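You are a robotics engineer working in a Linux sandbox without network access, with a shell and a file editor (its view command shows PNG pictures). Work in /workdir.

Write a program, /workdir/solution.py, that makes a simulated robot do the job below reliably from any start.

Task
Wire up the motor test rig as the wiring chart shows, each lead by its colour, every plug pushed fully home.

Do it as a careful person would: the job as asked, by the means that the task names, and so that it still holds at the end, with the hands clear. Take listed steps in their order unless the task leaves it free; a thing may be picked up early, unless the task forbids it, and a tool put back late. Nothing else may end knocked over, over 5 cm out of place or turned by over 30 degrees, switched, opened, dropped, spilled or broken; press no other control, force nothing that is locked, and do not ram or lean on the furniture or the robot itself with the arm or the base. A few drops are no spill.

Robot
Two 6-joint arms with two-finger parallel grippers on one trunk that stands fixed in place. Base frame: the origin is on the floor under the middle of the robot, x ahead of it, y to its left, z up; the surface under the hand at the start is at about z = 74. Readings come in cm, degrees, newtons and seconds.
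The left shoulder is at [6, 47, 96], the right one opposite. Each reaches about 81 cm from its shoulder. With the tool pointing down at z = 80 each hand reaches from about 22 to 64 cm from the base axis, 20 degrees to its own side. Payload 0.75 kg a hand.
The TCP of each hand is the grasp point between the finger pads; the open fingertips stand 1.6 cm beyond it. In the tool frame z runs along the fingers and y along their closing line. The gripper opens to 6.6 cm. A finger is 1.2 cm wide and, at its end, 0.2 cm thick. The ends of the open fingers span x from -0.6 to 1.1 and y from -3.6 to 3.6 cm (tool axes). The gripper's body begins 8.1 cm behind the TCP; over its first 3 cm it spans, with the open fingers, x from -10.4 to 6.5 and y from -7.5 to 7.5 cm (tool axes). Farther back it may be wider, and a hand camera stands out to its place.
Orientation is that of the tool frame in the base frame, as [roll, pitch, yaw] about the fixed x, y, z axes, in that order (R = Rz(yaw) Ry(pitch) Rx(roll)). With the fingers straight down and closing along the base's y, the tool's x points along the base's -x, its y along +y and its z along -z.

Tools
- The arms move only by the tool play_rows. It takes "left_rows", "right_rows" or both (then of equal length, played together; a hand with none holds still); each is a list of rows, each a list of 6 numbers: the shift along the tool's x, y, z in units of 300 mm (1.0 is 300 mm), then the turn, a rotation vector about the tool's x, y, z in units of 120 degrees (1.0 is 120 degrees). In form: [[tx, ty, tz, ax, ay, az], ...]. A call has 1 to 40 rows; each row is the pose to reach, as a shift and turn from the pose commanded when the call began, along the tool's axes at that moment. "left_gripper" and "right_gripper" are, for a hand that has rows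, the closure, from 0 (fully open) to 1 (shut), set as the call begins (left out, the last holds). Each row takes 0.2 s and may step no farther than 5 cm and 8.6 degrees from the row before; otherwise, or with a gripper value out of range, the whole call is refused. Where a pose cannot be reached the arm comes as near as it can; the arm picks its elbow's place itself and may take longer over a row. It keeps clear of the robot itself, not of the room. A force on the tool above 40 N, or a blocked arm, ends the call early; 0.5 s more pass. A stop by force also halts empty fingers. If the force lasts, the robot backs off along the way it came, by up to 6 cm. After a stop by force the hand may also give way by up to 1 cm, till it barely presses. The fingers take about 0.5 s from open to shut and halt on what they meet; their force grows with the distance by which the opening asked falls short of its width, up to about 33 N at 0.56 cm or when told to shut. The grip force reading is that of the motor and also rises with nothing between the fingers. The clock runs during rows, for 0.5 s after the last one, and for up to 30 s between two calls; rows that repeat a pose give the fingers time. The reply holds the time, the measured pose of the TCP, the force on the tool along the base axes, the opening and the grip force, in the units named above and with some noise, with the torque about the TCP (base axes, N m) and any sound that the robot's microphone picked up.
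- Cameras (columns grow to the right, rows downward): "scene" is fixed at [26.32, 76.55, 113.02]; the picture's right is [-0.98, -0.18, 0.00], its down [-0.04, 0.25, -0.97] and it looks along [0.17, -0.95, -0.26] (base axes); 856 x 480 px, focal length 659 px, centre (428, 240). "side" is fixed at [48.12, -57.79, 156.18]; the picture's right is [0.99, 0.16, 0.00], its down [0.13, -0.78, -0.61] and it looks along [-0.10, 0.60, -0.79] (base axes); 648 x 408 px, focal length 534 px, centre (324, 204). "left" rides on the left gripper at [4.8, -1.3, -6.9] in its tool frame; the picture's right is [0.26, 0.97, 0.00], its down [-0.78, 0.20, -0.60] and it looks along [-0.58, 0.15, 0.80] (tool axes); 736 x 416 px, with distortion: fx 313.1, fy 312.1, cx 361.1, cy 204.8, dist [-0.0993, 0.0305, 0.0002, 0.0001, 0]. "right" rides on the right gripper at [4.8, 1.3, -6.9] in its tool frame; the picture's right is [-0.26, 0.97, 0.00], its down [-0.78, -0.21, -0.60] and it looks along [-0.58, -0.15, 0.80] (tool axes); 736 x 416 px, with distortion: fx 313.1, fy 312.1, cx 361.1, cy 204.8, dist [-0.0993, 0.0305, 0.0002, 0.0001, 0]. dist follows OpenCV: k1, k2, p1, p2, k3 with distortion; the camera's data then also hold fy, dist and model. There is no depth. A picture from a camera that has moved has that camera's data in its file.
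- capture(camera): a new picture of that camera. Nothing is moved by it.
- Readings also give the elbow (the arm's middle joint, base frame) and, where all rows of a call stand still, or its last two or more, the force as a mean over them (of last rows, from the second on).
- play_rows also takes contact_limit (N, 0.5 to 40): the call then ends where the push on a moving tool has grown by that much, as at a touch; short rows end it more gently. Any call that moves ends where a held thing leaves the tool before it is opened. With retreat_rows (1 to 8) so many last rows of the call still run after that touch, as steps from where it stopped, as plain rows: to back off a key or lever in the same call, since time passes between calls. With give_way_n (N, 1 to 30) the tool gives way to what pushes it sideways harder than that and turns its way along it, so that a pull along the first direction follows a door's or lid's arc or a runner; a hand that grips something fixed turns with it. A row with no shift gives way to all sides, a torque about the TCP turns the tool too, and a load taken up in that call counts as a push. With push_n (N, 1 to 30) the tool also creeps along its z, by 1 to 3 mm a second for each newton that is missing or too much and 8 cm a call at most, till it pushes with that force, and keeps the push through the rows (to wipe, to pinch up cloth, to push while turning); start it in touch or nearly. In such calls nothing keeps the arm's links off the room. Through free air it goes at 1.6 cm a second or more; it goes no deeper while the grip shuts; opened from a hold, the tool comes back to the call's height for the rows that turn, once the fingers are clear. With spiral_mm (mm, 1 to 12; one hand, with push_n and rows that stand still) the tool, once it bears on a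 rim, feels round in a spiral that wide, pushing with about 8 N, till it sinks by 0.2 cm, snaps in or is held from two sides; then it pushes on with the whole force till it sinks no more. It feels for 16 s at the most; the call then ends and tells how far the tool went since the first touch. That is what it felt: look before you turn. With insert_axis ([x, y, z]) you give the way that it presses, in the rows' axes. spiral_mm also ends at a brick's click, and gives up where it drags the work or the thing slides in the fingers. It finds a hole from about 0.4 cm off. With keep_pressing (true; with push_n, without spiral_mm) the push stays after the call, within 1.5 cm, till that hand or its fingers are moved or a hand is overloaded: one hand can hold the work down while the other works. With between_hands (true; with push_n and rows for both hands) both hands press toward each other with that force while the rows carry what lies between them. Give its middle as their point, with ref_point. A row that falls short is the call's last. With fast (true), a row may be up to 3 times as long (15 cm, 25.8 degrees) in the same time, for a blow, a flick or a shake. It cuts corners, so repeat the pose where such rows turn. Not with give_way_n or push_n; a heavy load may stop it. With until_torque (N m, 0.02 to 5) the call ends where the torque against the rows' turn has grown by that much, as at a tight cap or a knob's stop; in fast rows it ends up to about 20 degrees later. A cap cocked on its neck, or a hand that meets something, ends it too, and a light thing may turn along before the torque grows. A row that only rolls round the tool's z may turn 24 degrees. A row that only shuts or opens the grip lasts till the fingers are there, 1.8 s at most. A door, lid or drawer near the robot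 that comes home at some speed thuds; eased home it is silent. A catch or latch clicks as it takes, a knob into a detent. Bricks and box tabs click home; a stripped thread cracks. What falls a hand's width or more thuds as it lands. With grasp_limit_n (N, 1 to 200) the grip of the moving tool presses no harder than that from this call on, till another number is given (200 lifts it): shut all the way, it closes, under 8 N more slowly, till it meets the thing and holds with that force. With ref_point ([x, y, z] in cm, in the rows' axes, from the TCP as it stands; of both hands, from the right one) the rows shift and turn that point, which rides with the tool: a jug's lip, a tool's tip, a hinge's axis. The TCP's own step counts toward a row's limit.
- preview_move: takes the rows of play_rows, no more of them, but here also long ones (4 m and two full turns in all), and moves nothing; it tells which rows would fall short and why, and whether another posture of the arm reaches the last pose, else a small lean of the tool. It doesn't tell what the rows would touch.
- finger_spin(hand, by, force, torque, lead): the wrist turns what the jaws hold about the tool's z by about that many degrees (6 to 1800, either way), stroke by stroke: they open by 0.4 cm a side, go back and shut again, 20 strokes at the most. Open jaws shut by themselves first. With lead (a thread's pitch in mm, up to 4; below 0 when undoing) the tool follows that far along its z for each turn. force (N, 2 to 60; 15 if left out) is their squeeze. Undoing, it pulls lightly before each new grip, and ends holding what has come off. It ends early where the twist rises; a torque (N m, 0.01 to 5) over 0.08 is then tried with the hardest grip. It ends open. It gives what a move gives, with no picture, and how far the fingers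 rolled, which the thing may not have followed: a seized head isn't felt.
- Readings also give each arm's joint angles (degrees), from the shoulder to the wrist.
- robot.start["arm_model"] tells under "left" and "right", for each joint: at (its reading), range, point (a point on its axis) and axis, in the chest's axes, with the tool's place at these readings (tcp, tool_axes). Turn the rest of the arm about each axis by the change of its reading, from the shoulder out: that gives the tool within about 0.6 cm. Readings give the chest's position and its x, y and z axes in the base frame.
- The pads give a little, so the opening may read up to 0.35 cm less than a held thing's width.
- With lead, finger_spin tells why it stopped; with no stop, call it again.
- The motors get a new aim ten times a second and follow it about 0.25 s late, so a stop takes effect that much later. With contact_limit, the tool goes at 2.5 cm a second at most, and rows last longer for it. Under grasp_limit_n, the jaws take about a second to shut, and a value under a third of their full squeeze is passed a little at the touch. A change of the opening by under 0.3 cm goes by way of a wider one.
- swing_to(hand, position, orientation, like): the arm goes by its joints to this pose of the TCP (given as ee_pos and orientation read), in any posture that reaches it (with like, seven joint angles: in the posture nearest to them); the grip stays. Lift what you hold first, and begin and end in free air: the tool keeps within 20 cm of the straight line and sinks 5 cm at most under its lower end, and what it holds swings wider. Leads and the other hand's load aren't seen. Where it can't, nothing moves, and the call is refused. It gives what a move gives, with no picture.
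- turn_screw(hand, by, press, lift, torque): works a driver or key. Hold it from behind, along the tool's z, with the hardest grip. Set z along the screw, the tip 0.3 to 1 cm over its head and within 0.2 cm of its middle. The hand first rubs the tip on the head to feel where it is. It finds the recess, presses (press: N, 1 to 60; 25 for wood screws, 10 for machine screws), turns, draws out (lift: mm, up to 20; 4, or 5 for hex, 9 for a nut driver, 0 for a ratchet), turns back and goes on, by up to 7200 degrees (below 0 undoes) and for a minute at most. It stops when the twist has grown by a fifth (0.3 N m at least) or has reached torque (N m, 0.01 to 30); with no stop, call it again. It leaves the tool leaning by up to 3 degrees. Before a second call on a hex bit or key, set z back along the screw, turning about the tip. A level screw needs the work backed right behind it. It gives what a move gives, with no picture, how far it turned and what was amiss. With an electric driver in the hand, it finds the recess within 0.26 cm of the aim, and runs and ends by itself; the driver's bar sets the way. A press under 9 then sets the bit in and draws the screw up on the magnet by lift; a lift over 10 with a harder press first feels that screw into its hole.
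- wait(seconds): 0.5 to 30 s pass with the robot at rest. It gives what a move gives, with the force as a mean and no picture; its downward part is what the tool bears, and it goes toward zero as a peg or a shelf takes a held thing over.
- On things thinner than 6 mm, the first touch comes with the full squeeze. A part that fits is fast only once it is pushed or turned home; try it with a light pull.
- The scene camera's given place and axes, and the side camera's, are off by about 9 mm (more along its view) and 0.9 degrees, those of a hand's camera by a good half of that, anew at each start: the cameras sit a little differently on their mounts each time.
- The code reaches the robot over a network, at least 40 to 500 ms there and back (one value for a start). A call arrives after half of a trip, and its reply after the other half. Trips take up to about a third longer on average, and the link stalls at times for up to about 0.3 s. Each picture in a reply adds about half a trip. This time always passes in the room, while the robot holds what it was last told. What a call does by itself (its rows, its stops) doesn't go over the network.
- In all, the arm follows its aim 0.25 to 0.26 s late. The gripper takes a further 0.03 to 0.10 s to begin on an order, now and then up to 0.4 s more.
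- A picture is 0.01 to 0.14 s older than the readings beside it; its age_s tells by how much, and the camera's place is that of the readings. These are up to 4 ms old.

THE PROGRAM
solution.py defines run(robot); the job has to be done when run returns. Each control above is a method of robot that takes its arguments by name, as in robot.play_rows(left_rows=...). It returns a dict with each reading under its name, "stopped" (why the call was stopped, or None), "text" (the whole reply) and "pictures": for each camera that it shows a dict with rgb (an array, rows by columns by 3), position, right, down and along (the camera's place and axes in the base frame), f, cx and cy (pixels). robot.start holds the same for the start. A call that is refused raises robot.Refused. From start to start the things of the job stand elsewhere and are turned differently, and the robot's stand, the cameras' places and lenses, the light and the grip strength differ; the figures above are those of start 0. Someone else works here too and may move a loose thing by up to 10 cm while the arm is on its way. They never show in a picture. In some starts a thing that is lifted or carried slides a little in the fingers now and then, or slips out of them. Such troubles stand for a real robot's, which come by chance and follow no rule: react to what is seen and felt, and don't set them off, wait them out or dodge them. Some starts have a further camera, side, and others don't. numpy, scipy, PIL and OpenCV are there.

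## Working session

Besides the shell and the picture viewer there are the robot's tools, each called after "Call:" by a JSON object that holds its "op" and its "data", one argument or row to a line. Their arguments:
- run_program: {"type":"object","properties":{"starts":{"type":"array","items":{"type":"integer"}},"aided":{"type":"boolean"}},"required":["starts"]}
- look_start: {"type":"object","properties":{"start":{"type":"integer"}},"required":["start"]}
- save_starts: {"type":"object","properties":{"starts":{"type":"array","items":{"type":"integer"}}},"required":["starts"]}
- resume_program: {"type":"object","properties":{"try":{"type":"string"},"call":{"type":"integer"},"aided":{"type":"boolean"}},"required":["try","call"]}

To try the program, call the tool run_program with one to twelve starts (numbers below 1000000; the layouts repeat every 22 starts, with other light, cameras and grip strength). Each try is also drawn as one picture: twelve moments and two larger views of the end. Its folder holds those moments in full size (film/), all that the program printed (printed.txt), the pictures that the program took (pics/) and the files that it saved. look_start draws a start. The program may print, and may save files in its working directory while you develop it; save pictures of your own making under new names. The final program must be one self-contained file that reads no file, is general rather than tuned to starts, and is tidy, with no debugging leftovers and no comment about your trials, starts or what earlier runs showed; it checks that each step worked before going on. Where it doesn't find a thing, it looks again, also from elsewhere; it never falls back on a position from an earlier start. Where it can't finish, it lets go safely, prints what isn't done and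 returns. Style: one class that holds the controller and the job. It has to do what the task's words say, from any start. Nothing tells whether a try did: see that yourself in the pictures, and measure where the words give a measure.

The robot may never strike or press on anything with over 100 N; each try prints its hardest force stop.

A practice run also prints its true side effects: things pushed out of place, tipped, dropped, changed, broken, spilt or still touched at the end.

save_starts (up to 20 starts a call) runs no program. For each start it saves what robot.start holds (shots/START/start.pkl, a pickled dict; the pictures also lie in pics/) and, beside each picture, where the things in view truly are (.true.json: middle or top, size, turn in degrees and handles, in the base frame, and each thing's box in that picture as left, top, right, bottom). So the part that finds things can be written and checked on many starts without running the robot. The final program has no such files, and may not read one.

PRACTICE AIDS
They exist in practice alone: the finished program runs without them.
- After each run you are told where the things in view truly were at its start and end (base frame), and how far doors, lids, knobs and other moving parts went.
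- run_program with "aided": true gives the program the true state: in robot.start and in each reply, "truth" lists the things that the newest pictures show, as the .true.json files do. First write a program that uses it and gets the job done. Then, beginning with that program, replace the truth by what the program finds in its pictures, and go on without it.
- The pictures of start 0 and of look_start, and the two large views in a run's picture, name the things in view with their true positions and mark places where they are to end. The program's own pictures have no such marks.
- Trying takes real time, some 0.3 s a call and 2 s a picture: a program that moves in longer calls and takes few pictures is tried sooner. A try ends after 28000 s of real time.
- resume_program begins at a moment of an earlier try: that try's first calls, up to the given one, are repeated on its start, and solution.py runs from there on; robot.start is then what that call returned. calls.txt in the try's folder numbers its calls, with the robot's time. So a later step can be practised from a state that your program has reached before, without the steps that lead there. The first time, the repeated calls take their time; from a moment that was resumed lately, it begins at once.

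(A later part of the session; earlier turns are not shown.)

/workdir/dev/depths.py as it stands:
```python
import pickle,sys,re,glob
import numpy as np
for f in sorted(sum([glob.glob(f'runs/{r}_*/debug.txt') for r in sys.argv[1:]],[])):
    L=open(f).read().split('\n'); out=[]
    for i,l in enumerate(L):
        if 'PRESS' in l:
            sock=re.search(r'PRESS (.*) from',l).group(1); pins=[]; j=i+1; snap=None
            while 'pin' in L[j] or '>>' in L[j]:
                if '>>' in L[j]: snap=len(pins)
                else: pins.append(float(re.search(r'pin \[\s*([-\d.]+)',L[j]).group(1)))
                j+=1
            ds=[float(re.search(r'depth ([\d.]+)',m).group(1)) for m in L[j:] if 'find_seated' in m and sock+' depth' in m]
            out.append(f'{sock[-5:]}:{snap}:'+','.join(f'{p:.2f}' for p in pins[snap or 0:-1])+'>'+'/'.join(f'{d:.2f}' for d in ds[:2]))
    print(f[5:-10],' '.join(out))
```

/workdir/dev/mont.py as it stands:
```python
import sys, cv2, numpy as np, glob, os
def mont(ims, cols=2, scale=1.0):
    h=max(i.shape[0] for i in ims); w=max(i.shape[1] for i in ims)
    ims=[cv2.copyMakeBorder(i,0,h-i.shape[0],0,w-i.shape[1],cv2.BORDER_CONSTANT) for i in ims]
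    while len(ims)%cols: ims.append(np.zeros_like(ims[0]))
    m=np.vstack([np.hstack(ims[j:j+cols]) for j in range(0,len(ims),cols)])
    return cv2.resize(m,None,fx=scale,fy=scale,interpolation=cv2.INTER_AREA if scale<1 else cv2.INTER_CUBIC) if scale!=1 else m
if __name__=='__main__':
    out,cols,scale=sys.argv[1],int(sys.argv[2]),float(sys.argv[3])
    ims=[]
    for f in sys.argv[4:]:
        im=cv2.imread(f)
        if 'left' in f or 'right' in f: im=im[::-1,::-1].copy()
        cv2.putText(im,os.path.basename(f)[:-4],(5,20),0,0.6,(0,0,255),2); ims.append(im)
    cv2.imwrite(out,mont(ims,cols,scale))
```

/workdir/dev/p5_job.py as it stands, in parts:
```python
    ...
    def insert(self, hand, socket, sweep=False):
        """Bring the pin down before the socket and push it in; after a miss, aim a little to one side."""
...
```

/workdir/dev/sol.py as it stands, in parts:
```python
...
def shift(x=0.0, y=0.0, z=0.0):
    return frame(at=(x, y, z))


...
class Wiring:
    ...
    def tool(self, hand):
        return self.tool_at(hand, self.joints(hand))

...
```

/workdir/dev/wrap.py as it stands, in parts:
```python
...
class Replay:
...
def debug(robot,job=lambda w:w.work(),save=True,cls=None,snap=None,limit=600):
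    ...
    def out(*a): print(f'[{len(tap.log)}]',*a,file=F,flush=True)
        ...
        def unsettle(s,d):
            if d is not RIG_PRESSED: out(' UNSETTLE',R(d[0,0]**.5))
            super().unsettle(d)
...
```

Call:
{"op": "run_program", "data": {
  "starts": [1332,1559,1670],
  "aided": true
}}

```text
start 1332: the program ran to its end; ended at 573 s after 382 calls; force stops 0; side effects: none; picture: runs/023_start1332/film.png
truly, at the start (base frame, cm): red test lead middle [36.5, 23.5, 75.7]; red plug middle [34.6, 10.1, 76.0], turned 179.0 degrees; red plug middle [38.3, 10.1, 76.0], turned 0.0 degrees; yellow test lead middle [36.3, -13.9, 75.7]; yellow plug middle [34.6, -0.5, 76.0], turned 0.0 degrees; yellow plug middle [38.2, -0.5, 76.0], turned 179.0 degrees; black test lead middle [43.6, 26.5, 75.6]; black plug middle [41.7, 10.1, 76.0], turned 0.0 degrees; black plug middle [45.3, 10.1, 76.0], turned 0.0 degrees; green test lead middle [43.3, -13.9, 75.7]; green plug middle [41.6, -0.5, 76.0], turned 176.0 degrees; green plug middle [45.2, -0.6, 76.0], turned 179.0 degrees; blue test lead middle [50.3, -14.0, 75.7]; blue plug middle [48.6, -0.6, 76.0], turned 179.0 degrees; blue plug middle [52.2, -0.6, 76.0], turned 179.0 degrees; motor test rig middle [48.9, 4.7, 81.0], turned -90.0 degrees
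truly, at the end (base frame, cm): red test lead middle [42.0, 23.3, 77.6]; red plug middle [54.7, 18.3, 79.4], turned 90.0 degrees; red plug middle [54.8, 28.9, 79.4], turned 91.0 degrees; yellow test lead middle [42.1, 6.1, 77.2]; yellow plug middle [54.7, 13.1, 79.4], turned -87.0 degrees; yellow plug middle [54.6, 4.4, 79.4], turned 90.0 degrees; black test lead middle [47.4, 22.6, 77.4]; black plug middle [54.6, -0.4, 79.4], turned 89.0 degrees; black plug middle [54.8, 34.5, 79.4], turned -90.0 degrees; green test lead middle [42.4, -12.2, 77.6]; green plug middle [54.6, -5.2, 79.4], turned 88.0 degrees; green plug middle [54.5, -19.2, 79.4], turned 89.0 degrees; blue test lead middle [45.2, -18.9, 78.3]; blue plug middle [54.5, -10.0, 79.4], turned -91.0 degrees; blue plug middle [54.4, -24.4, 79.4], turned -91.0 degrees
Setback: the plug is not where it was
All ten plugs are home.
calls 382 clock 573.3 real 1228

start 1559: the program ran to its end; ended at 592 s after 374 calls; force stops 0; side effects: none; picture: runs/023_start1559/film.png
truly, at the start (base frame, cm): red test lead middle [37.4, 14.9, 75.7]; red plug middle [35.5, 1.5, 76.0], turned 179.0 degrees; red plug middle [39.1, 1.5, 76.0], turned 0.0 degrees; yellow test lead middle [37.1, -22.6, 75.7]; yellow plug middle [35.4, -9.1, 76.0], turned 0.0 degrees; yellow plug middle [39.1, -9.2, 76.0], turned 179.0 degrees; black test lead middle [44.4, 17.8, 75.6]; black plug middle [42.5, 1.4, 76.0], turned 0.0 degrees; black plug middle [46.1, 1.4, 76.0], turned 0.0 degrees; green test lead middle [44.1, -22.6, 75.7]; green plug middle [42.4, -9.2, 76.0], turned 176.0 degrees; green plug middle [46.1, -9.2, 76.0], turned 179.0 degrees; blue test lead middle [51.1, -22.7, 75.7]; blue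 plug middle [49.5, -9.2, 76.0], turned 179.0 degrees; blue plug middle [53.1, -9.3, 76.0], turned 179.0 degrees; motor test rig middle [49.8, -3.9, 81.0], turned -90.0 degrees
truly, at the end (base frame, cm): red test lead middle [43.2, 12.5, 77.4]; red plug middle [55.6, 9.6, 79.4], turned 92.0 degrees; red plug middle [55.7, 20.2, 79.4], turned 91.0 degrees; yellow test lead middle [47.2, -7.1, 78.1]; yellow plug middle [55.6, 4.4, 79.4], turned 90.0 degrees; yellow plug middle [55.5, -4.3, 79.4], turned 90.0 degrees; black test lead middle [42.9, 9.1, 77.0]; black plug middle [55.5, -9.0, 79.4], turned -91.0 degrees; black plug middle [55.6, 25.8, 79.4], turned -99.0 degrees; green test lead middle [45.3, -16.1, 78.1]; green plug middle [55.5, -13.9, 79.4], turned 86.0 degrees; green plug middle [55.3, -27.8, 79.4], turned 88.0 degrees; blue test lead middle [46.9, -28.4, 77.7]; blue plug middle [55.4, -18.7, 79.4], turned -92.0 degrees; blue plug middle [55.3, -33.1, 79.4], turned -91.0 degrees
Setback: the plug is not where it was
All ten plugs are home.
calls 374 clock 592.3 real 1274

start 1670: the program ran to its end; ended at 556 s after 369 calls; force stops 0; side effects: none; picture: runs/023_start1670/film.png
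truly, at the start (base frame, cm): red test lead middle [31.0, 26.6, 75.7]; red plug middle [29.2, 13.2, 76.0], turned 180.0 degrees; red plug middle [32.8, 13.2, 76.0], turned 1.0 degrees; yellow test lead middle [31.0, -10.8, 75.7]; yellow plug middle [29.2, 2.6, 76.0], turned 0.0 degrees; yellow plug middle [32.8, 2.6, 76.0], turned 180.0 degrees; black test lead middle [38.0, 29.6, 75.6]; black plug middle [36.2, 13.2, 76.0], turned 0.0 degrees; black plug middle [39.8, 13.2, 76.0], turned 0.0 degrees; green test lead middle [38.0, -10.8, 75.7]; green plug middle [36.2, 2.6, 76.0], turned 177.0 degrees; green plug middle [39.8, 2.6, 76.0], turned 180.0 degrees; blue test lead middle [45.0, -10.8, 75.7]; blue plug middle [43.2, 2.6, 76.0], turned 180.0 degrees; blue plug middle [46.8, 2.6, 76.0], turned 179.0 degrees; motor test rig middle [43.5, 7.9, 81.0], turned -90.0 degrees
truly, at the end (base frame, cm): red test lead middle [36.2, 26.8, 78.1]; red plug middle [49.2, 21.5, 79.4], turned -90.0 degrees; red plug middle [49.2, 32.1, 79.4], turned -90.0 degrees; yellow test lead middle [36.2, 10.4, 77.4]; yellow plug middle [49.2, 16.3, 79.4], turned -87.0 degrees; yellow plug middle [49.2, 7.6, 79.4], turned 90.0 degrees; black test lead middle [37.9, 20.6, 77.0]; black plug middle [49.2, 2.8, 79.4], turned 97.0 degrees; black plug middle [49.2, 37.7, 79.4], turned 91.0 degrees; green test lead middle [40.8, -13.6, 78.2]; green plug middle [49.2, -2.0, 79.4], turned -84.0 degrees; green plug middle [49.2, -16.0, 79.4], turned -90.0 degrees; blue test lead middle [39.9, -16.1, 78.3]; blue plug middle [49.2, -6.8, 79.4], turned -96.0 degrees; blue plug middle [49.2, -21.2, 79.4], turned -90.0 degrees; motor test rig middle [43.5, 7.9, 81.0], turned -90.0 degrees
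Setback: the plug is not where it was
All ten plugs are home.
calls 369 clock 555.9 real 1261
```

```bash
cd /workdir; python3 dev/depths.py 023; python3 dev/stats.py 023; tail -qn1 runs/023*/debug.txt
```

```text
023_start1332 ter -:2:1.94>1.76/1.76 ter +:2:1.92,1.99>1.81/1.76 or S-:2:1.96>1.84/1.77 or S+:2:1.93>1.83/1.76 ply -:1:1.87,1.97>1.89/1.82 ply +:1:1.73,1.87>1.86/1.79 er IN:2:2.02>1.82/1.81 tor -:2:1.98>1.77/1.64 tor +:2:1.82,1.86>1.80/1.75 r OUT:1:1.70,1.81>1.68/1.76
023_start1559 ter -:3:2.18>1.89/1.76 ter +:2:1.89,1.88>1.80/1.78 or S-:2:2.01>1.82/1.77 or S+:2:1.89,1.90>1.74/1.77 ply -:3:1.84,1.89>1.74/1.71 ply +:2:1.92,1.93>1.86/1.77 er IN:3:1.90,1.99>1.81/1.81 tor -:2:1.90,1.90>1.85/1.80 tor +:1:1.70,1.87>1.76/1.76 r OUT:1:1.72,1.80>1.75/1.68
023_start1670 ter -:2:1.98>1.70/1.79 ter +:2:1.93>1.77/1.80 or S-:1:1.82,1.84>1.78/1.78 or S+:3:1.91,1.94>1.80/1.75 ply -:2:1.92,1.93>1.84/1.80 ply +:1:1.71,1.94>1.82/1.78 er IN:1:1.85,1.92>1.81/1.81 tor -:2:2.03>1.74/1.73 tor +:2:1.94>1.76/1.77 r OUT:None:1.28,1.65,1.69,1.69>1.55/1.72 r OUT:0:1.77,1.84>1.72/1.73
023_start1332 aims 2111121112 press 3433333343 Fmax 22.37 minheld 0.6 blind 1 [(195, 'red', 'first', [-0.4, 0.0, 0.2], '-2.75'), (232, 'red', 'first', [-0.4, 0.0, 0.2], '0.81'), (352, 'yellow', '', [-0.2, -0.0, 0.1], '-0.92')]
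023_start1559 aims 1111121111 press 4434545433 Fmax 27.53 minheld 0.58 blind 2 []
023_start1670 aims 11111111310 press 33354333342 Fmax 38.49 minheld 0.61 blind 5 [(302, 'yellow', '', [0.0, -0.0, -0.0], '-6.08')]
[382] rig [-0.12 -0.3  -0.09 -0.1  -0.14 -0.69] [array([-1.11,  0.41, -0.04,  1.98, -1.02, -3.76]), array([ 0.1 ,  0.33, -0.22, -0.24,  0.68,  2.61])]
[374] rig [ 0.2  -0.22  0.12  0.05 -0.17 -0.37] [array([ 0.55,  0.11, -0.25, -2.  , -0.51,  1.83]), array([ 0.75,  0.33, -0.28, -1.71, -0.66,  2.23])]
[369] rig [-0.27 -0.25  0.21  0.02 -0.13 -0.2 ] [array([-0.41,  0.08, -0.03,  0.29, -0.04,  1.6 ]), array([ 0.1 ,  0.11, -0.22, -0.12,  1.02, -1.68])]
```

```bash
cd /workdir; cat > solution.py <<'E'
import sys; sys.path.insert(0,'/workdir/dev')
import wrap, sol, numpy as np
class Shifty(sol.Wiring):
    """Practice only: falsifies the believed place of the rig, as if someone had moved it."""
    rng=None; shifts=0
    def travel(s,hand,tool,opening=None):
        s.rng=s.rng or np.random.default_rng(int(abs(s.robot.start['left_ee_pos'][0])*1000))
        if s.chart and s.shifts<2 and s.rng.random()<0.12 and s.tool(hand)[2,3]>5:
            s.shifts+=1
            a=s.rng.uniform(0,6.28); d=s.rng.uniform(3,10)
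            s.unsettle(np.zeros((6,6)))
            s.rig_guess=s.rig_guess@sol.shift(d*np.cos(a),d*np.sin(a))
            s.out('SHIFT',d*np.cos(a),d*np.sin(a),'held',bool(s.held))
        super().travel(hand,tool,opening)
def run(robot):
    near=any('rig' in t['name'] and t['centre'][0]<39 for t in robot.start['truth'])
    wrap.debug(robot,cls=None if near else Shifty,limit=600)
E
cp solution.py dev/shifty_driver.txt
```

```text
(no output)
```

Call:
{"op": "run_program", "data": {
  "starts": [2020,2002,2004,2006,2009,2016],
  "aided": true
}}

```text
start 2020: the program ran to its end; ended at 748 s after 374 calls; force stops 0; side effects: none; picture: runs/024_start2020/film.png
truly, at the start (base frame, cm): red test lead middle [26.3, 20.5, 75.7]; red plug middle [24.3, 7.2, 76.0], turned 179.0 degrees; red plug middle [27.9, 7.1, 76.0], turned 0.0 degrees; yellow test lead middle [25.8, -16.9, 75.7]; yellow plug middle [24.2, -3.4, 76.0], turned 0.0 degrees; yellow plug middle [27.8, -3.5, 76.0], turned 179.0 degrees; black test lead middle [33.3, 23.5, 75.6]; black plug middle [31.3, 7.1, 76.0], turned 0.0 degrees; black plug middle [34.9, 7.0, 76.0], turned 0.0 degrees; green test lead middle [32.8, -16.9, 75.7]; green plug middle [31.2, -3.5, 76.0], turned 176.0 degrees; green plug middle [34.8, -3.6, 76.0], turned 179.0 degrees; blue test lead middle [39.8, -17.0, 75.7]; blue plug middle [38.2, -3.6, 76.0], turned 179.0 degrees; blue plug middle [41.8, -3.6, 76.0], turned 179.0 degrees; motor test rig middle [38.5, 1.7, 81.0], turned -91.0 degrees
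truly, at the end (base frame, cm): red test lead middle [31.6, 20.6, 77.6]; red plug middle [44.4, 15.2, 79.4], turned -91.0 degrees; red plug middle [44.5, 25.8, 79.4], turned 96.0 degrees; yellow test lead middle [31.3, 4.4, 77.3]; yellow plug middle [44.4, 10.0, 79.4], turned -85.0 degrees; yellow plug middle [44.3, 1.3, 79.4], turned 89.0 degrees; black test lead middle [32.1, 14.0, 77.0]; black plug middle [44.2, -3.5, 79.4], turned 90.0 degrees; black plug middle [44.6, 31.4, 79.4], turned 139.0 degrees; green test lead middle [34.1, -16.9, 77.6]; green plug middle [44.2, -8.3, 79.4], turned -90.0 degrees; green plug middle [44.0, -22.3, 79.4], turned 89.0 degrees; blue test lead middle [33.5, -21.6, 78.8]; blue plug middle [44.1, -13.1, 79.4], turned -91.0 degrees; blue plug middle [43.9, -27.5, 79.4], turned -91.0 degrees
Setback: voltmeter - is not made out
All ten plugs are home.
calls 374 clock 748.2 real 1491

start 2002: the program ran to its end; ended at 599 s after 344 calls; force stops 0; side effects: none; picture: runs/024_start2002/film.png
truly, at the start (base frame, cm): red test lead middle [35.6, 10.3, 75.7]; red plug middle [33.8, -3.1, 76.0], turned 180.0 degrees; red plug middle [37.4, -3.1, 76.0], turned 1.0 degrees; yellow test lead middle [35.7, -27.1, 75.7]; yellow plug middle [33.8, -13.7, 76.0], turned 0.0 degrees; yellow plug middle [37.5, -13.7, 76.0], turned 180.0 degrees; black test lead middle [42.6, 13.4, 75.6]; black plug middle [40.8, -3.1, 76.0], turned 0.0 degrees; black plug middle [44.4, -3.0, 76.0], turned 0.0 degrees; green test lead middle [42.7, -27.0, 75.7]; green plug middle [40.8, -13.7, 76.0], turned 177.0 degrees; green plug middle [44.4, -13.7, 76.0], turned 180.0 degrees; blue test lead middle [49.7, -27.0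, 75.7]; blue plug middle [47.8, -13.6, 76.0], turned 180.0 degrees; blue plug middle [51.4, -13.6, 76.0], turned 179.0 degrees; motor test rig middle [48.1, -8.3, 81.0], turned -90.0 degrees
truly, at the end (base frame, cm): red test lead middle [41.4, 7.8, 77.5]; red plug middle [53.8, 5.3, 79.4], turned 91.0 degrees; red plug middle [53.8, 15.9, 79.4], turned 91.0 degrees; yellow test lead middle [40.8, -5.6, 77.3]; yellow plug middle [53.8, 0.1, 79.4], turned 86.0 degrees; yellow plug middle [53.9, -8.6, 79.4], turned 90.0 degrees; black test lead middle [41.3, 4.4, 77.1]; black plug middle [53.9, -13.4, 79.4], turned 90.0 degrees; black plug middle [53.8, 21.5, 79.4], turned 91.0 degrees; green test lead middle [43.9, -27.2, 78.2]; green plug middle [53.9, -18.2, 79.4], turned -89.0 degrees; green plug middle [53.9, -32.2, 79.4], turned 90.0 degrees; blue test lead middle [45.9, -32.6, 76.9]; blue plug middle [46.0, -14.7, 76.0], turned 179.0 degrees; blue plug middle [53.9, -37.4, 79.4], turned 91.0 degrees
Setback: the plug is not where it was
Setback: the plug is not where it was
Setback: the plug is not where it was
Setback: the plug lies out of reach
Setback: the plug lies out of reach
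Setback: the plug lies out of reach
Setback: the plug lies out of reach
Setback: the plug lies out of reach
Setback: the plug lies out of reach
Setback: the plug lies out of reach
Setback: the plug lies out of reach
Setback: the plug lies out of reach
Setback: the plug lies out of reach
Setback: the plug lies out of reach
Setback: the plug lies out of reach
Setback: the plug lies out of reach
Setback: the plug lies out of reach
Setback: the plug lies out of reach
Setback: the plug lies out of reach
Setback: the plug lies out of reach
Setback: the plug lies out of reach
Not done: no plug is home in motor S-.
calls 344 clock 599.1 real 1216

start 2004: the program ran to its end; ended at 633 s after 392 calls; force stops 1, the hardest at 40 N; side effects: none; picture: runs/024_start2004/film.png
truly, at the start (base frame, cm): red test lead middle [30.2, 11.5, 75.7]; red plug middle [28.3, -1.9, 76.0], turned 179.0 degrees; red plug middle [31.9, -1.9, 76.0], turned 1.0 degrees; yellow test lead middle [30.1, -25.9, 75.7]; yellow plug middle [28.3, -12.5, 76.0], turned 0.0 degrees; yellow plug middle [31.9, -12.5, 76.0], turned 180.0 degrees; black test lead middle [37.1, 14.5, 75.6]; black plug middle [35.3, -1.9, 76.0], turned 0.0 degrees; black plug middle [38.9, -1.9, 76.0], turned 0.0 degrees; green test lead middle [37.0, -25.9, 75.7]; green plug middle [35.3, -12.5, 76.0], turned 177.0 degrees; green plug middle [38.9, -12.5, 76.0], turned 179.0 degrees; blue test lead middle [44.0, -25.9, 75.7]; blue plug middle [42.3, -12.5, 76.0], turned 180.0 degrees; blue plug middle [45.9, -12.5, 76.0], turned 179.0 degrees; motor test rig middle [42.6, -7.2, 81.0], turned -90.0 degrees
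truly, at the end (base frame, cm): red test lead middle [35.5, 11.6, 77.5]; red plug middle [48.4, 6.4, 79.4], turned -91.0 degrees; red plug middle [48.4, 17.0, 79.4], turned 94.0 degrees; yellow test lead middle [40.2, -10.9, 78.4]; yellow plug middle [48.4, 1.2, 79.4], turned -98.0 degrees; yellow plug middle [48.3, -7.5, 79.4], turned -91.0 degrees; black test lead middle [36.0, 5.0, 76.9]; black plug middle [48.3, -12.3, 79.4], turned 90.0 degrees; black plug middle [48.4, 22.6, 79.4], turned 91.0 degrees; green test lead middle [38.0, -19.6, 77.9]; green plug middle [48.3, -17.1, 79.4], turned 89.0 degrees; green plug middle [48.3, -31.1, 79.4], turned 89.0 degrees; blue test lead middle [39.1, -30.8, 78.0]; blue plug middle [48.3, -21.9, 79.4], turned -92.0 degrees; blue plug middle [48.3, -36.3, 79.4], turned 90.0 degrees
Setback: the plug is not where it was
Setback: the plug is not where it was
Setback: stopped in row 19 (right hand): the force on the tool passed its limit at 40 N (the readings are from after the stop); the commanded pose is now the measured one
Setback: the plug is not where it was
All ten plugs are home.
calls 392 clock 633.0 real 1320

start 2006: the program ran to its end; ended at 656 s after 374 calls; force stops 0; side effects: none; picture: runs/024_start2006/film.png
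truly, at the start (base frame, cm): red test lead middle [32.9, 15.3, 75.7]; red plug middle [32.0, 1.8, 76.0], turned -177.0 degrees; red plug middle [35.6, 2.1, 76.0], turned 5.0 degrees; yellow test lead middle [35.5, -22.0, 75.7]; yellow plug middle [32.7, -8.8, 76.0], turned 4.0 degrees; yellow plug middle [36.4, -8.5, 76.0], turned -176.0 degrees; black test lead middle [39.7, 18.8, 75.6]; black plug middle [39.0, 2.3, 76.0], turned 4.0 degrees; black plug middle [42.6, 2.5, 76.0], turned 4.0 degrees; green test lead middle [42.4, -21.5, 75.7]; green plug middle [39.7, -8.3, 76.0], turned -179.0 degrees; green plug middle [43.3, -8.1, 76.0], turned -177.0 degrees; blue test lead middle [49.4, -21.1, 75.7]; blue plug middle [46.7, -7.8, 76.0], turned -176.0 degrees; blue plug middle [50.3, -7.6, 76.0], turned -177.0 degrees; motor test rig middle [46.7, -2.5, 81.0], turned -86.0 degrees
truly, at the end (base frame, cm): red test lead middle [39.0, 13.0, 77.4]; red plug middle [51.4, 11.4, 79.4], turned -100.0 degrees; red plug middle [50.7, 22.0, 79.4], turned -88.0 degrees; yellow test lead middle [45.8, -6.5, 78.3]; yellow plug middle [51.8, 6.2, 79.4], turned 93.0 degrees; yellow plug middle [52.4, -2.4, 79.4], turned 94.0 degrees; black test lead middle [41.9, 10.2, 77.6]; black plug middle [52.7, -7.2, 79.4], turned 94.0 degrees; black plug middle [50.4, 27.6, 79.4], turned 95.0 degrees; green test lead middle [43.4, -15.6, 77.9]; green plug middle [53.1, -12.0, 79.4], turned 93.0 degrees; green plug middle [54.0, -25.9, 79.4], turned -86.0 degrees; blue test lead middle [45.5, -26.8, 79.0]; blue plug middle [53.4, -16.8, 79.4], turned 93.0 degrees; blue plug middle [54.4, -31.2, 79.4], turned 94.0 degrees
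Setback: motor S- is not made out
Setback: the plug is not where it was
All ten plugs are home.
calls 374 clock 655.8 real 1443

start 2009: the program ran to its end; ended at 695 s after 386 calls; force stops 0; side effects: none; picture: runs/024_start2009/film.png
truly, at the start (base frame, cm): red test lead middle [33.4, 10.9, 75.7]; red plug middle [32.2, -2.6, 76.0], turned -178.0 degrees; red plug middle [35.8, -2.5, 76.0], turned 3.0 degrees; yellow test lead middle [34.9, -26.5, 75.7]; yellow plug middle [32.6, -13.2, 76.0], turned 2.0 degrees; yellow plug middle [36.2, -13.1, 76.0], turned -178.0 degrees; black test lead middle [40.3, 14.2, 75.6]; black plug middle [39.2, -2.3, 76.0], turned 2.0 degrees; black plug middle [42.8, -2.2, 76.0], turned 3.0 degrees; green test lead middle [41.9, -26.2, 75.7]; green plug middle [39.6, -12.9, 76.0], turned 179.0 degrees; green plug middle [43.2, -12.8, 76.0], turned -178.0 degrees; blue test lead middle [48.9, -26.0, 75.7]; blue plug middle [46.6, -12.7, 76.0], turned -178.0 degrees; blue plug middle [50.2, -12.5, 76.0], turned -178.0 degrees; motor test rig middle [46.7, -7.3, 81.0], turned -88.0 degrees
truly, at the end (base frame, cm): red test lead middle [38.8, 11.1, 77.4]; red plug middle [51.9, 6.5, 79.4], turned -89.0 degrees; red plug middle [51.4, 17.1, 79.4], turned -90.0 degrees; yellow test lead middle [45.5, -11.4, 78.6]; yellow plug middle [52.1, 1.3, 79.4], turned 90.0 degrees; yellow plug middle [52.4, -7.4, 79.4], turned -87.0 degrees; black test lead middle [39.5, 4.6, 76.9]; black plug middle [52.6, -12.2, 79.4], turned -89.0 degrees; black plug middle [51.2, 22.7, 79.4], turned -89.0 degrees; green test lead middle [42.7, -20.6, 77.9]; green plug middle [52.8, -17.0, 79.4], turned 90.0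 degrees; green plug middle [53.3, -31.0, 79.4], turned 91.0 degrees; blue test lead middle [45.8, -31.3, 77.7]; blue plug middle [53.0, -21.8, 79.4], turned -96.0 degrees; blue plug middle [53.5, -36.2, 79.4], turned 92.0 degrees
Setback: the plug is not where it was
Setback: the plug is not where it was
Setback: the plug is not where it was
Setback: the plug is not where it was
All ten plugs are home.
calls 386 clock 694.9 real 1466

start 2016: the program ran to its end; ended at 808 s after 426 calls; force stops 0; side effects: none; picture: runs/024_start2016/film.png
truly, at the start (base frame, cm): red test lead middle [32.8, 32.5, 75.7]; red plug middle [32.2, 19.0, 76.0], turned -175.0 degrees; red plug middle [35.8, 19.3, 76.0], turned 6.0 degrees; yellow test lead middle [36.1, -4.8, 75.7]; yellow plug middle [33.1, 8.4, 76.0], turned 5.0 degrees; yellow plug middle [36.7, 8.8, 76.0], turned -175.0 degrees; black test lead middle [39.5, 36.2, 75.6]; black plug middle [39.1, 19.6, 76.0], turned 5.0 degrees; black plug middle [42.7, 19.9, 76.0], turned 5.0 degrees; green test lead middle [43.0, -4.1, 75.7]; green plug middle [40.1, 9.1, 76.0], turned -178.0 degrees; green plug middle [43.7, 9.4, 76.0], turned -175.0 degrees; blue test lead middle [50.0, -3.5, 75.7]; blue plug middle [47.0, 9.7, 76.0], turned -175.0 degrees; blue plug middle [50.6, 10.0, 76.0], turned -176.0 degrees; motor test rig middle [46.9, 15.0, 81.0], turned -85.0 degrees
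truly, at the end (base frame, cm): red test lead middle [38.6, 33.4, 77.6]; red plug middle [51.4, 29.0, 79.4], turned 102.0 degrees; red plug middle [50.5, 39.6, 79.4], turned 101.0 degrees; yellow test lead middle [45.5, 11.4, 78.3]; yellow plug middle [51.9, 23.8, 79.4], turned -83.0 degrees; yellow plug middle [52.6, 15.2, 79.4], turned -83.0 degrees; black test lead middle [40.1, 29.9, 78.1]; black plug middle [53.0, 10.4, 79.4], turned -85.0 degrees; black plug middle [50.0, 45.2, 79.4], turned 95.0 degrees; green test lead middle [43.8, 2.3, 77.9]; green plug middle [53.5, 5.6, 79.4], turned -83.0 degrees; green plug middle [54.7, -8.3, 79.4], turned 94.0 degrees; blue test lead middle [46.0, -9.2, 77.9]; blue plug middle [53.9, 0.9, 79.4], turned -85.0 degrees; blue plug middle [55.1, -13.5, 79.4], turned 107.0 degrees; motor test rig middle [46.9, 15.0, 81.0], turned -85.0 degrees
Setback: the plug is not where it was
Setback: voltmeter - is not made out
Setback: the plug is not where it was
Setback: the plug is not where it was
Setback: the plug is not where it was
Setback: the plug is not where it was
All ten plugs are home.
calls 426 clock 807.7 real 1637
```

```bash
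cd /workdir; grep -n -A28 SHIFT runs/024_start2002/debug.txt | cut -c1-190 | head -75; echo; grep -B3 -A12 SHIFT runs/024_start2004/debug.txt | cut -c1-190; grep -B8 -A6 ">> stopped" runs/024_start2004/debug.txt | cut -c1-190
```

```text
123:[87] SHIFT 1.3464602603458984 -9.520248012126977 held False
124-[87]   via [array([-2.5,  0.5,  9. ]), array([-2.3, -9.8,  9. ])]
125-[88]  travel right [-2.32 -9.82  6.21] err [-0.18 -0.19 -0.02] q [  13.  -52.   95.   39.   43. -103.]
126-[89]  look right 0 0.3 at [ -2.47 -10.05   6.19] res [-0.  0. -0.] [0. 0. 0.]
127-[89]    find_plugs blue
128-[89] SETBACK connect RuntimeError('the plug is not where it was')
129-[89]   via [array([ -2.5, -10.1,   9. ])]
130-[90]  travel right [-13.64  -7.91  17.65] err [0.31 0.13 0.6 ] q [ 38. -79. 103.  -6.  56.  41.]
131-[91]  look right 0 0.46 at [-13.33  -7.78  18.25] res [-0.  0. -0.] [ 0. -0. -0.]
132-[91]    find_plugs blue [-3.56  2.94] 86/-0 s1.00 e[-1.43  9.61 -0.01] [ -0.9  -20.63] -20/-0 s0.66 part e[-6.23  8.07 -3.41] [ -5.29 -19.75] -12/-0 s0.45 e[ -2.7  -13.68  -0.01]
133-[91] PLAN motor S- right from [-3.56  2.94] 86 pitch 27 skew,roll [-0.  0.] spot None
134-[91]  UNSETTLE 0.0
135:[91] SHIFT -8.740785478820328 3.5996825517558237 held False
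136-[91]   via [array([-3.8, -0.4,  9. ])]
137-[92]  travel right [-3.8  -0.38  6.21] err [-0.17 -0.   -0.49] q [ 38. -56. 104.  42.  29. -83.]
138-[93]  look right 0 0.14 at [-3.97 -0.38  5.72] res [ 0. -0.  0.] [ 0. -0. -0.]
139-[93]    find_plugs blue [ 5.25 -0.64] 86/0 s1.00 e[ 7.38  6.02 -0.01]
140-[93] SETBACK connect RuntimeError('the plug is not where it was')
141-[93]   via [array([-4. , -0.4,  9. ])]
142-[94]  UNSETTLE 4.0
143-[96]    rig_guesses [array([43.1 , -2.87])] true [48.1  -8.53]
144-[99]    rig_guesses [array([50.32, -8.12])] true [48.1  -8.53]
145-[99]  look right 544 0.97 at [-19.63 -26.97  29.11] res [0.04 0.03 0.01] [ 0.07 -0.14 -0.04]
146-[99] SETBACK connect RuntimeError('the plug lies out of reach')
147-[99] SETBACK connect RuntimeError('the plug lies out of reach')
148-[99] SETBACK connect RuntimeError('the plug lies out of reach')
149-[99] SETBACK connect RuntimeError('the plug lies out of reach')
150-[99] PLAN motor S+ right from [-7.34 -5.45] 90 pitch 27 skew,roll [-0.  0.] spot None
151-[100]   via [array([-7.3, -8.8,  9. ])]
152-[101]  travel right [-7.31 -8.78  6.21] err [-0.21  0.1   0.49] q [ 31. -54.  98.  40.  36. -91.]
153-[102]  look right 118 0.95 at [-7.68 -8.67  6.56] res [-0.02 -0.05 -0.02] [ 0.1  -0.01  0.02]
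154-[102]    find_plugs green [-7.81 -5.91] 92/0 s1.00 e[-0.12  0.16 -0.01]
155-[102]    room_beside [2.25 2.25]
156-[103]  glide [-7.74 -7.67  4.69] err [ 0.31  0.2  -0.02]
157-[104]  glide [-7.76 -7.03  3.45] err [ 0.   -0.08  0.07]
158-[105]  look right 67 0.78 at [-7.78 -7.07  3.52] res [ 0.01 -0.05 -0.01] [ 0.07 -0.04 -0.02]
159-[106]  glide [-7.78 -6.37  2.47] err [0.03 0.05 0.09]
160-[107]  glide [-7.79 -6.01  1.75] err [ 0.01 -0.02 -0.03]
161-[108]  fingers 1.06 29.7
162-[109]  glide [-7.82 -5.86  6.69] err [-0.09 -0.07  0.21]
163-[110]  look right 82 0.95 at [-7.88 -5.92  6.89] res [ 0.02 -0.   -0.02] [-0.01  0.05 -0.04]

[124]    find_seated blue motor S- depth 1.76 s 1.0 true [array([  5.7 , -14.47,   4.  ])]
[124] PLAN motor S+ right from [-7.37 -5.38] 90 pitch 27 skew,roll [-0.  0.] spot None
[124]  UNSETTLE 0.0
[124] SHIFT 3.5765382122495453 -6.662098941807702 held False
[124]   via [array([-7.3, -8.7,  9. ])]
[125]  travel right [-7.35 -8.71  6.21] err [ 0.08 -0.08 -0.39] q [  22.  -57.  105.   46.   42. -101.]
[126]  look right 0 0.31 at [-7.28 -8.79  5.85] res [-0. -0.  0.] [-0. -0.  0.]
[126]    find_plugs green [ -4.2  -12.24] -46/-0 s0.51 part e[ 3.45 -6.93 -0.01]
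[126] SETBACK connect RuntimeError('the plug is not where it was')
[126]   via [array([-7.3, -8.8,  9. ])]
[127]  travel right [-13.64  -7.91  17.65] err [0.06 0.07 0.68] q [ 44. -77. 101.  -4.  62.  48.]
[128]  look right 0 0.49 at [-13.59  -7.83  18.33] res [ 0.  0. -0.] [-0.  0.  0.]
[128]    find_plugs green [-10.92   0.56] 95/0 s0.99 e[-3.67  6.73 -0.01] [  4.94 -18.54] 1/-0 s0.97 e[-0.26  5.14 -3.41]
[128] PLAN motor S+ right from [-10.92   0.56] 95 pitch 27 skew,roll [-0.  0.] spot None
[128]   via [array([-10.6,  -2.7,   9. ])]
[129]  travel right [-10.62  -2.75   6.21] err [-0.18 -0.18 -0.64] q [ 33. -56. 103.  45.  40. -94.]
--
[138]  look right 0 0.56 at [-10.65   0.4    7.02] res [ 0. -0.  0.] [ 0. -0. -0.]
[138]    find_held green s 0.97 moved [-0.06 -0.01  0.02] -0.39 e [-3.48  6.64 -0.04] tilt -0.44 []
[138]  UNSETTLE 0.0
[138] SHIFT 4.906867947480447 8.63898118525227 held True
[138]   via [array([-15.6,  -8.2,   9. ])]
[139]    >> stopped in row 19 (right hand): the force on the tool passed its limit at 40 N (the readings are from after the stop); the commanded pose is now the measured one None
[139] SETBACK connect RuntimeError('stopped in row 19 (right hand): the force on the tool passed its limit at 40 N (the readings are from after the stop); the commanded pos
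[139]   via [array([-4.5, -9. ,  9. ]), array([-10.7,   0.6,   9. ])]
[140]  travel right [-10.67   0.6    6.89] err [-0.31 -0.06  0.36] q [ 41. -41.  73.  35.  49. -75.]
[141]  look right 0 0.08 at [-10.98   0.53   7.25] res [0. 0. 0.] [ 0. -0.  0.]
[142]  glide [-10.67   0.6    4.39] err [-0.    0.1  -0.08]
[143]  glide [-10.67   0.6    2.89] err [ 0.26 -0.09  0.01]
[144]  glide [-10.67   0.6    1.89] err [-0.07 -0.03 -0.1 ]
[145]  fingers 2.22 0.0
[146]  glide [-10.53  -1.7    6.12] err [ 0.07 -0.09  0.17]
[147]  look right 0 0.09 at [-10.45  -1.79   6.29] res [-0. -0. -0.] [-0.  0. -0.]
[135]  glide [-10.77   0.32   1.75] err [0.06 0.15 0.02]
[136]  fingers 1.03 32.5
[137]  glide [-10.67   0.6    6.8 ] err [ 0.02 -0.2   0.22]
[138]  look right 0 0.56 at [-10.65   0.4    7.02] res [ 0. -0.  0.] [ 0. -0. -0.]
[138]    find_held green s 0.97 moved [-0.06 -0.01  0.02] -0.39 e [-3.48  6.64 -0.04] tilt -0.44 []
[138]  UNSETTLE 0.0
[138] SHIFT 4.906867947480447 8.63898118525227 held True
[138]   via [array([-15.6,  -8.2,   9. ])]
[139]    >> stopped in row 19 (right hand): the force on the tool passed its limit at 40 N (the readings are from after the stop); the commanded pose is now the measured one None
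[139] SETBACK connect RuntimeError('stopped in row 19 (right hand): the force on the tool passed its limit at 40 N (the readings are from after the stop); the commanded pos
[139]   via [array([-4.5, -9. ,  9. ]), array([-10.7,   0.6,   9. ])]
[140]  travel right [-10.67   0.6    6.89] err [-0.31 -0.06  0.36] q [ 41. -41.  73.  35.  49. -75.]
[141]  look right 0 0.08 at [-10.98   0.53   7.25] res [0. 0. 0.] [ 0. -0.  0.]
[142]  glide [-10.67   0.6    4.39] err [-0.    0.1  -0.08]
[143]  glide [-10.67   0.6    2.89] err [ 0.26 -0.09  0.01]
```

```bash
cd /workdir; grep -B28 -A45 "not made out" runs/024_start2020/debug.txt | cut -c1-170
```

```text
[31]  glide [ 2.83 -5.71  1.69] err [-0.04  0.11  0.34]
[32]  glide [ 2.83 -5.71  1.69] err [0.11 0.21 0.34]
[33]  fingers 1.03 33.2
[34]  glide [ 3.03 -5.45  6.9 ] err [-0.15 -0.26 -0.76]
[35]  look right 150 0.85 at [ 2.85 -5.7   6.19] res [ 0.07 -0.02  0.04] [-0.09  0.15  0.25]
[35]    find_held blue s 0.94 moved [0.1  0.01 0.07] 0.06 e [-0.04  0.08 -0.12] tilt 0.57 [0]
[35]   via [array([ 0.8, -5.7, 13. ])]
[36]  travel right [  0.17 -27.83   8.99] err [-0.02  0.12 -0.11] q [ 53. -47.  91. -44.  79.  64.]
[37]  look right 35 0.76 at [  0.07 -27.84   8.85] res [-0.03  0.05 -0.05] [-0.1  -0.1  -0.04]
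[37]    find_held blue s 0.92 moved [ 0.01 -0.01 -0.03] 0.39 e [-0.13  0.22 -0.07] tilt 1.22 [0]
[38]    pin [-2.57  0.11  1.07] dF [-8.55 -9.94  1.11] |F| 11.05 dq [-0.27  4.06 -0.19 -2.3  -3.65  3.42]
[39]    pin [-2.09 -0.1   0.05] dF [-1.29 -2.41  0.6 ] |F| 13.7 dq [-0.66  2.03 -1.13 -0.4  -0.26  0.28]
[40]  look right 0 0.88 at [  1.27 -27.82   4.96] res [ 0.  0. -0.] [-0. -0.  0.]
[40]    find_held blue s 0.9 moved [-0.01  0.01  0.  ] 0.42 e [-0.21  0.33 -0.05] tilt 0.36 [-1]
[41]    pin [-1.31  0.02  0.03] dF [-1.5   0.39 -0.4 ] |F| 14.24 dq [-0.63  0.61 -1.02 -0.82 -0.09 -0.36]
[42]    pin [-0.9   0.05 -0.03] dF [-0.1  0.2 -1. ] |F| 13.25 dq [-0.44  0.33 -0.67 -0.12 -0.15 -0.35]
[43]  look right 0 0.81 at [  2.45 -27.76   4.86] res [ 0. -0.  0.] [-0.  0.  0.]
[43]    find_held blue s 0.9 moved [ 0.  0. -0.] -0.3 e [-0.22  0.27 -0.14] tilt -0.38 [-2]
[44]    pin [-0.37  0.    0.11] dF [-0.99 -1.31 -0.6 ] |F| 14.63 dq [-0.63  0.23 -0.96 -0.02  0.32 -1.49]
[45]    pin [-0.   -0.07 -0.1 ] dF [-1.9  -0.91 -0.2 ] |F| 15.05 dq [-0.45  0.65 -0.79 -0.07  0.04 -0.04]
[46]    pin [ 0.06 -0.01 -0.21] dF [-12.18  -3.56   3.11] |F| 25.33 dq [-0.13  0.6  -1.05  0.61  0.7  -0.19]
[47]    pin [-1.35 -0.    0.03] dF [ 29.66  24.55 -15.93] |F| 17.03 dq [ 1.51 -2.53  4.39 -0.46 -2.06  1.9 ]
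[48]  look right 0 0.75 at [  1.99 -27.86   4.94] res [-0. -0.  0.] [ 0.  0. -0.]
[48]    find_held blue s 0.9 moved [ 0.01 -0.   -0.02] -0.48 e [-0.26  0.28 -0.18] tilt -0.65 [-2]
[49]    pin [-1.45 -0.01  0.05] dF [-18.97 -22.4   12.92] |F| 15.22 dq [ 0.03  0.61 -1.11  0.85  1.39 -0.57]
[50]    pin [-0.83  0.03  0.1 ] dF [-18.78 -21.8   12.42] |F| 14.53 dq [-0.61  0.49 -1.18 -0.17  0.23 -0.77]
[51]  look right 0 0.87 at [  2.52 -27.76   5.  ] res [-0.  0. -0.] [ 0.  0. -0.]
[51]    find_held blue s 0.88 moved [-0.01  0.    0.01] 0.29 e [-0.26  0.36 -0.11] tilt 0.07 [-1]
[51] SETBACK connect RuntimeError('voltmeter - is not made out')
[52]  glide [ -0.98 -27.76   5.  ] err [-0.02 -0.   -0.09]
[52]   via [array([ -3. , -27.8,  13. ]), array([ 1. , -5.5, 13. ])]
[53]  travel right [ 3.03 -5.45  7.03] err [ 0.01 -0.19 -0.04] q [ 52. -45.  80. -12.  28. -29.]
[54]  look right 140 0.84 at [ 3.04 -5.58  6.95] res [ 0.04 -0.02 -0.05] [-0.06  0.07  0.07]
[55]  glide [ 3.03 -5.45  4.53] err [-0.04  0.2   0.1 ]
[56]  glide [ 3.03 -5.45  3.03] err [ 0.05 -0.1   0.05]
[57]  glide [ 3.03 -5.45  2.03] err [0.07 0.11 0.05]
[58]  fingers 2.23 0.0
[59]  glide [ 1.29 -6.91  6.47] err [-0.07 -0.25 -0.04]
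[60]  look right 308 0.93 at [ 1.18 -7.14  6.45] res [ 0.04 -0.03 -0.03] [-0.01 -0.01  0.06]
[60]    find_plugs blue [ 3.28 -5.5 ] 74/-0 s1.00 e[-0.18 -0.01 -0.01] [-0.58 -6.42] 78/0 s1.00 e[-0.08  0.05 -0.01]
[60] PLAN voltmeter - right from [ 3.28 -5.5 ] 74 pitch 33 skew,roll [-15. -20.] spot None
[61]  travel right [-0.09 -8.    5.61] err [-0.19  0.16 -0.08] q [ 57. -49.  96. -66.  18.  49.]
[62]  look right 146 0.92 at [-0.22 -7.86  5.61] res [0.05 0.01 0.02] [-0.04  0.04  0.07]
[62]    find_plugs blue [ 3.23 -5.5 ] 74/-0 s1.00 e[-0.22 -0.02 -0.01] [-0.6  -6.39] 77/-0 s1.00 e[-0.09  0.08 -0.01]
[62]    room_beside [2.25 0.85]
[63]  glide [ 0.66 -6.57  4.27] err [ 0.07 -0.06 -0.17]
[64]  glide [ 1.4  -6.13  3.16] err [-0.01  0.14  0.14]
[65]  look right 106 0.91 at [ 1.4  -6.03  3.29] res [0.01 0.03 0.02] [-0.07 -0.02 -0.  ]
[66]  glide [ 1.91 -5.78  2.3 ] err [-0.02 -0.06  0.08]
[67]  glide [ 2.34 -5.53  1.67] err [0.15 0.02 0.29]
[68]  glide [ 2.34 -5.53  1.67] err [0.18 0.11 0.28]
[69]  fingers 1.07 32.6
[70]  glide [ 2.59 -5.37  7.01] err [-0.46 -0.16 -0.96]
[71]  look right 78 0.83 at [ 2.1  -5.53  6.05] res [0.   0.01 0.03] [-0.05  0.02 -0.04]
[71]    find_held blue s 0.67 moved [0.1  0.01 0.03] 0.17 e [-0.13 -0.06 -0.04] tilt 0.72 [0]
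[71]   via [array([-2.9, -5.5, 16. ]), array([ -5.2, -28.7,  16.5])]
[72]  travel right [ -0.17 -28.68   9.46] err [-0.09  0.02 -0.08] q [ 44. -70. 119. -58.  32.  89.]
[73]  look right 124 0.98 at [ -0.13 -28.76   9.37] res [ 0.04  0.1  -0.04] [-0.22  0.03 -0.05]
[73]    find_held blue s 0.73 moved [-0.    0.01 -0.02] 0.98 e [-0.3   0.11 -0.02] tilt 1.32 [-1]
[74]    pin [-2.32  0.1   1.07] dF [ 2.41 -0.79  0.9 ] |F| 11.01 dq [  0.11   6.41  -0.55 -11.56  -1.42  12.77]
[75]    pin [-2.13  0.09  0.03] dF [-0.51  1.4   0.4 ] |F| 10.83 dq [-0.38  1.93 -0.07 -3.34 -1.01  3.3 ]
[76]  look right 86 0.97 at [  0.86 -28.6    5.39] res [ 0.02  0.1  -0.03] [-0.2  -0.02 -0.09]
[76]    find_held blue s 0.7 moved [-0.    0.01 -0.  ] -0.04 e [-0.37  0.14  0.03] tilt 0.01 [-3]
[77]    pin [-1.41 -0.06 -0.02] dF [-1.79 -2.11 -1.7 ] |F| 12.47 dq [-1.28  0.47 -0.84  0.   -0.72 -1.32]
[78]    pin [-0.91 -0.06  0.03] dF [-1.79 -1.71 -1.7 ] |F| 12.24 dq [-0.55  0.38 -0.83  0.45 -0.06 -0.63]
[79]  look right 71 0.88 at [  2.1  -28.75   5.41] res [ 0.02  0.09 -0.01] [-0.14  0.   -0.04]
[79]    find_held blue s 0.75 moved [-0.01  0.01  0.03] -0.55 e [-0.34  0.09 -0.02] tilt -0.56 [-3]
[80]    pin [-0.46  0.   -0.01] dF [0.6 0.7 0.3] |F| 11.53 dq [-0.52  0.63 -1.09  1.39  0.03 -1.99]
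[81]    pin [ 0.07  0.08 -0.05] dF [-1.31  0.89 -0.1 ] |F| 12.79 dq [-0.79  0.46 -1.25  2.21 -0.38 -2.79]
[82]    pin [ 0.53  0.03 -0.01] dF [-2.61  1.28  1.1 ] |F| 14.14 dq [-0.49  0.34 -0.67  0.11  0.02 -0.88]
[83]    pin [ 0.97  0.06 -0.01] dF [-3.5   0.58  1.6 ] |F| 15.36 dq [-0.37  0.44 -0.67 -0.19 -0.04 -0.29]
[83]  PRESS voltmeter - from [ 0.97  0.06 -0.01] q [ 40.  -58.5 113.4 -68.5  28.7  97.6] slack [-0.23 -0.38 -0.19  0.55  0.05 -0.83]
[84]    pin [ 1.2   0.14 -0.07] dF [-13.9   -0.68  -0.79] |F| 13.94 dq [-0.65  0.04 -0.05 -0.39 -1.27  0.21]
[85]    pin [ 1.5   0.15 -0.06] dF [-15.99  -1.    -0.69] |F| 16.04 dq [-0.64  0.05 -0.12 -0.52 -0.95 -0.  ]
```

```bash
cd /workdir; grep -h " look [a-z]* 0 " runs/021_*/debug.txt runs/023_*/debug.txt runs/018_start[134]*/debug.txt runs/024_start2020/debug.txt | awk '{print $5, $7,$8,$9,$10,$11}' | sort -n | cut -c1-40 | column -c 200; echo; grep -h " look [a-z]* [1-9]" runs/021_*/debug.txt runs/023_*/debug.txt | awk '{print $5, $4}' | sort -n | head -12 | xargs; python3 dev/show.py 024_start2020 36 39 42 75; cat dev/show.py | head -20
```

```text
0.61 59 0.62 48 0.63 51 0.64 65 0.65 51 0.66 67 0.68 27 0.7 30 0.72 29 0.73 163 0.73 59 0.74 186
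"""show.py run cap... : draws the perception results of these captures (log index as printed)."""
import sys; sys.path.insert(0,'/workdir/dev')
from wrap import *
from mont import mont
def load(run): return pickle.load(open(f'/workdir/runs/{run}/log.pkl','rb'))
def pic(D,cap): return list(unpack(D['log'][cap][2])['pictures'].values())[0]
def view_of(D,e):
    v=make_view(pic(D,e['cap'])); v.rig=e['rig']; v.hidden=cv2.imdecode(e['hidden'],0); v.white=e['white']; return v
def bgr(p,g=.7): return (255*(p['rgb']/255.)**g).astype('u1')[...,::-1].copy()
def dots(im,px,col,k=1):
    for p in px: cv2.circle(im,tuple(int(x) for x in (p*k+(k-1)/2)*16),10 if k==1 else 20,col,-1,cv2.LINE_AA,4)
def draw_plug(im,v,P,col=(255,0,255),k=1):
    dots(im,project(v,carry(P,plug_outline(P)[:,0])),col,k); dots(im,project(v,carry(P,np.linspace((2.3,0,0),(3.1,0,0),3))),(0,0,255),k)
def draw(D,cap,k=1,crop=None):
    p=pic(D,cap); v=make_view(p); im=cv2.resize(bgr(p),None,fx=k,fy=k,interpolation=cv2.INTER_CUBIC)
    for e in D['P']:
        if e['cap']!=cap: continue
        if e['fn']=='look':
            px,_,ok=project_outline(v,e['rig'],RIG_OUTLINE); dots(im,px[ok],(0,255,0),k)
        if e['fn']=='find_plugs':bash: column: command not found
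Traceback (most recent call last):
  File "/workdir/dev/show.py", line 31, in <module>
    else: cv2.imwrite('/workdir/v/a.jpg',mont([draw(D,int(c)-1) for c in a],2))
                                               ~~~~^^^^^^^^^^^^
  File "/workdir/dev/show.py", line 15, in draw
    p=pic(D,cap); v=make_view(p); im=cv2.resize(bgr(p),None,fx=k,fy=k,interpolation=cv2.INTER_CUBIC)
  File "/workdir/dev/show.py", line 6, in pic
    def pic(D,cap): return list(unpack(D['log'][cap][2])['pictures'].values())[0]
                           ~~~~~~~~~~~~~~~~~~~~~~~~~~~~~~~~~~~~~~~~~~~~~~~~~~~^^^
IndexError: list index out of range
```

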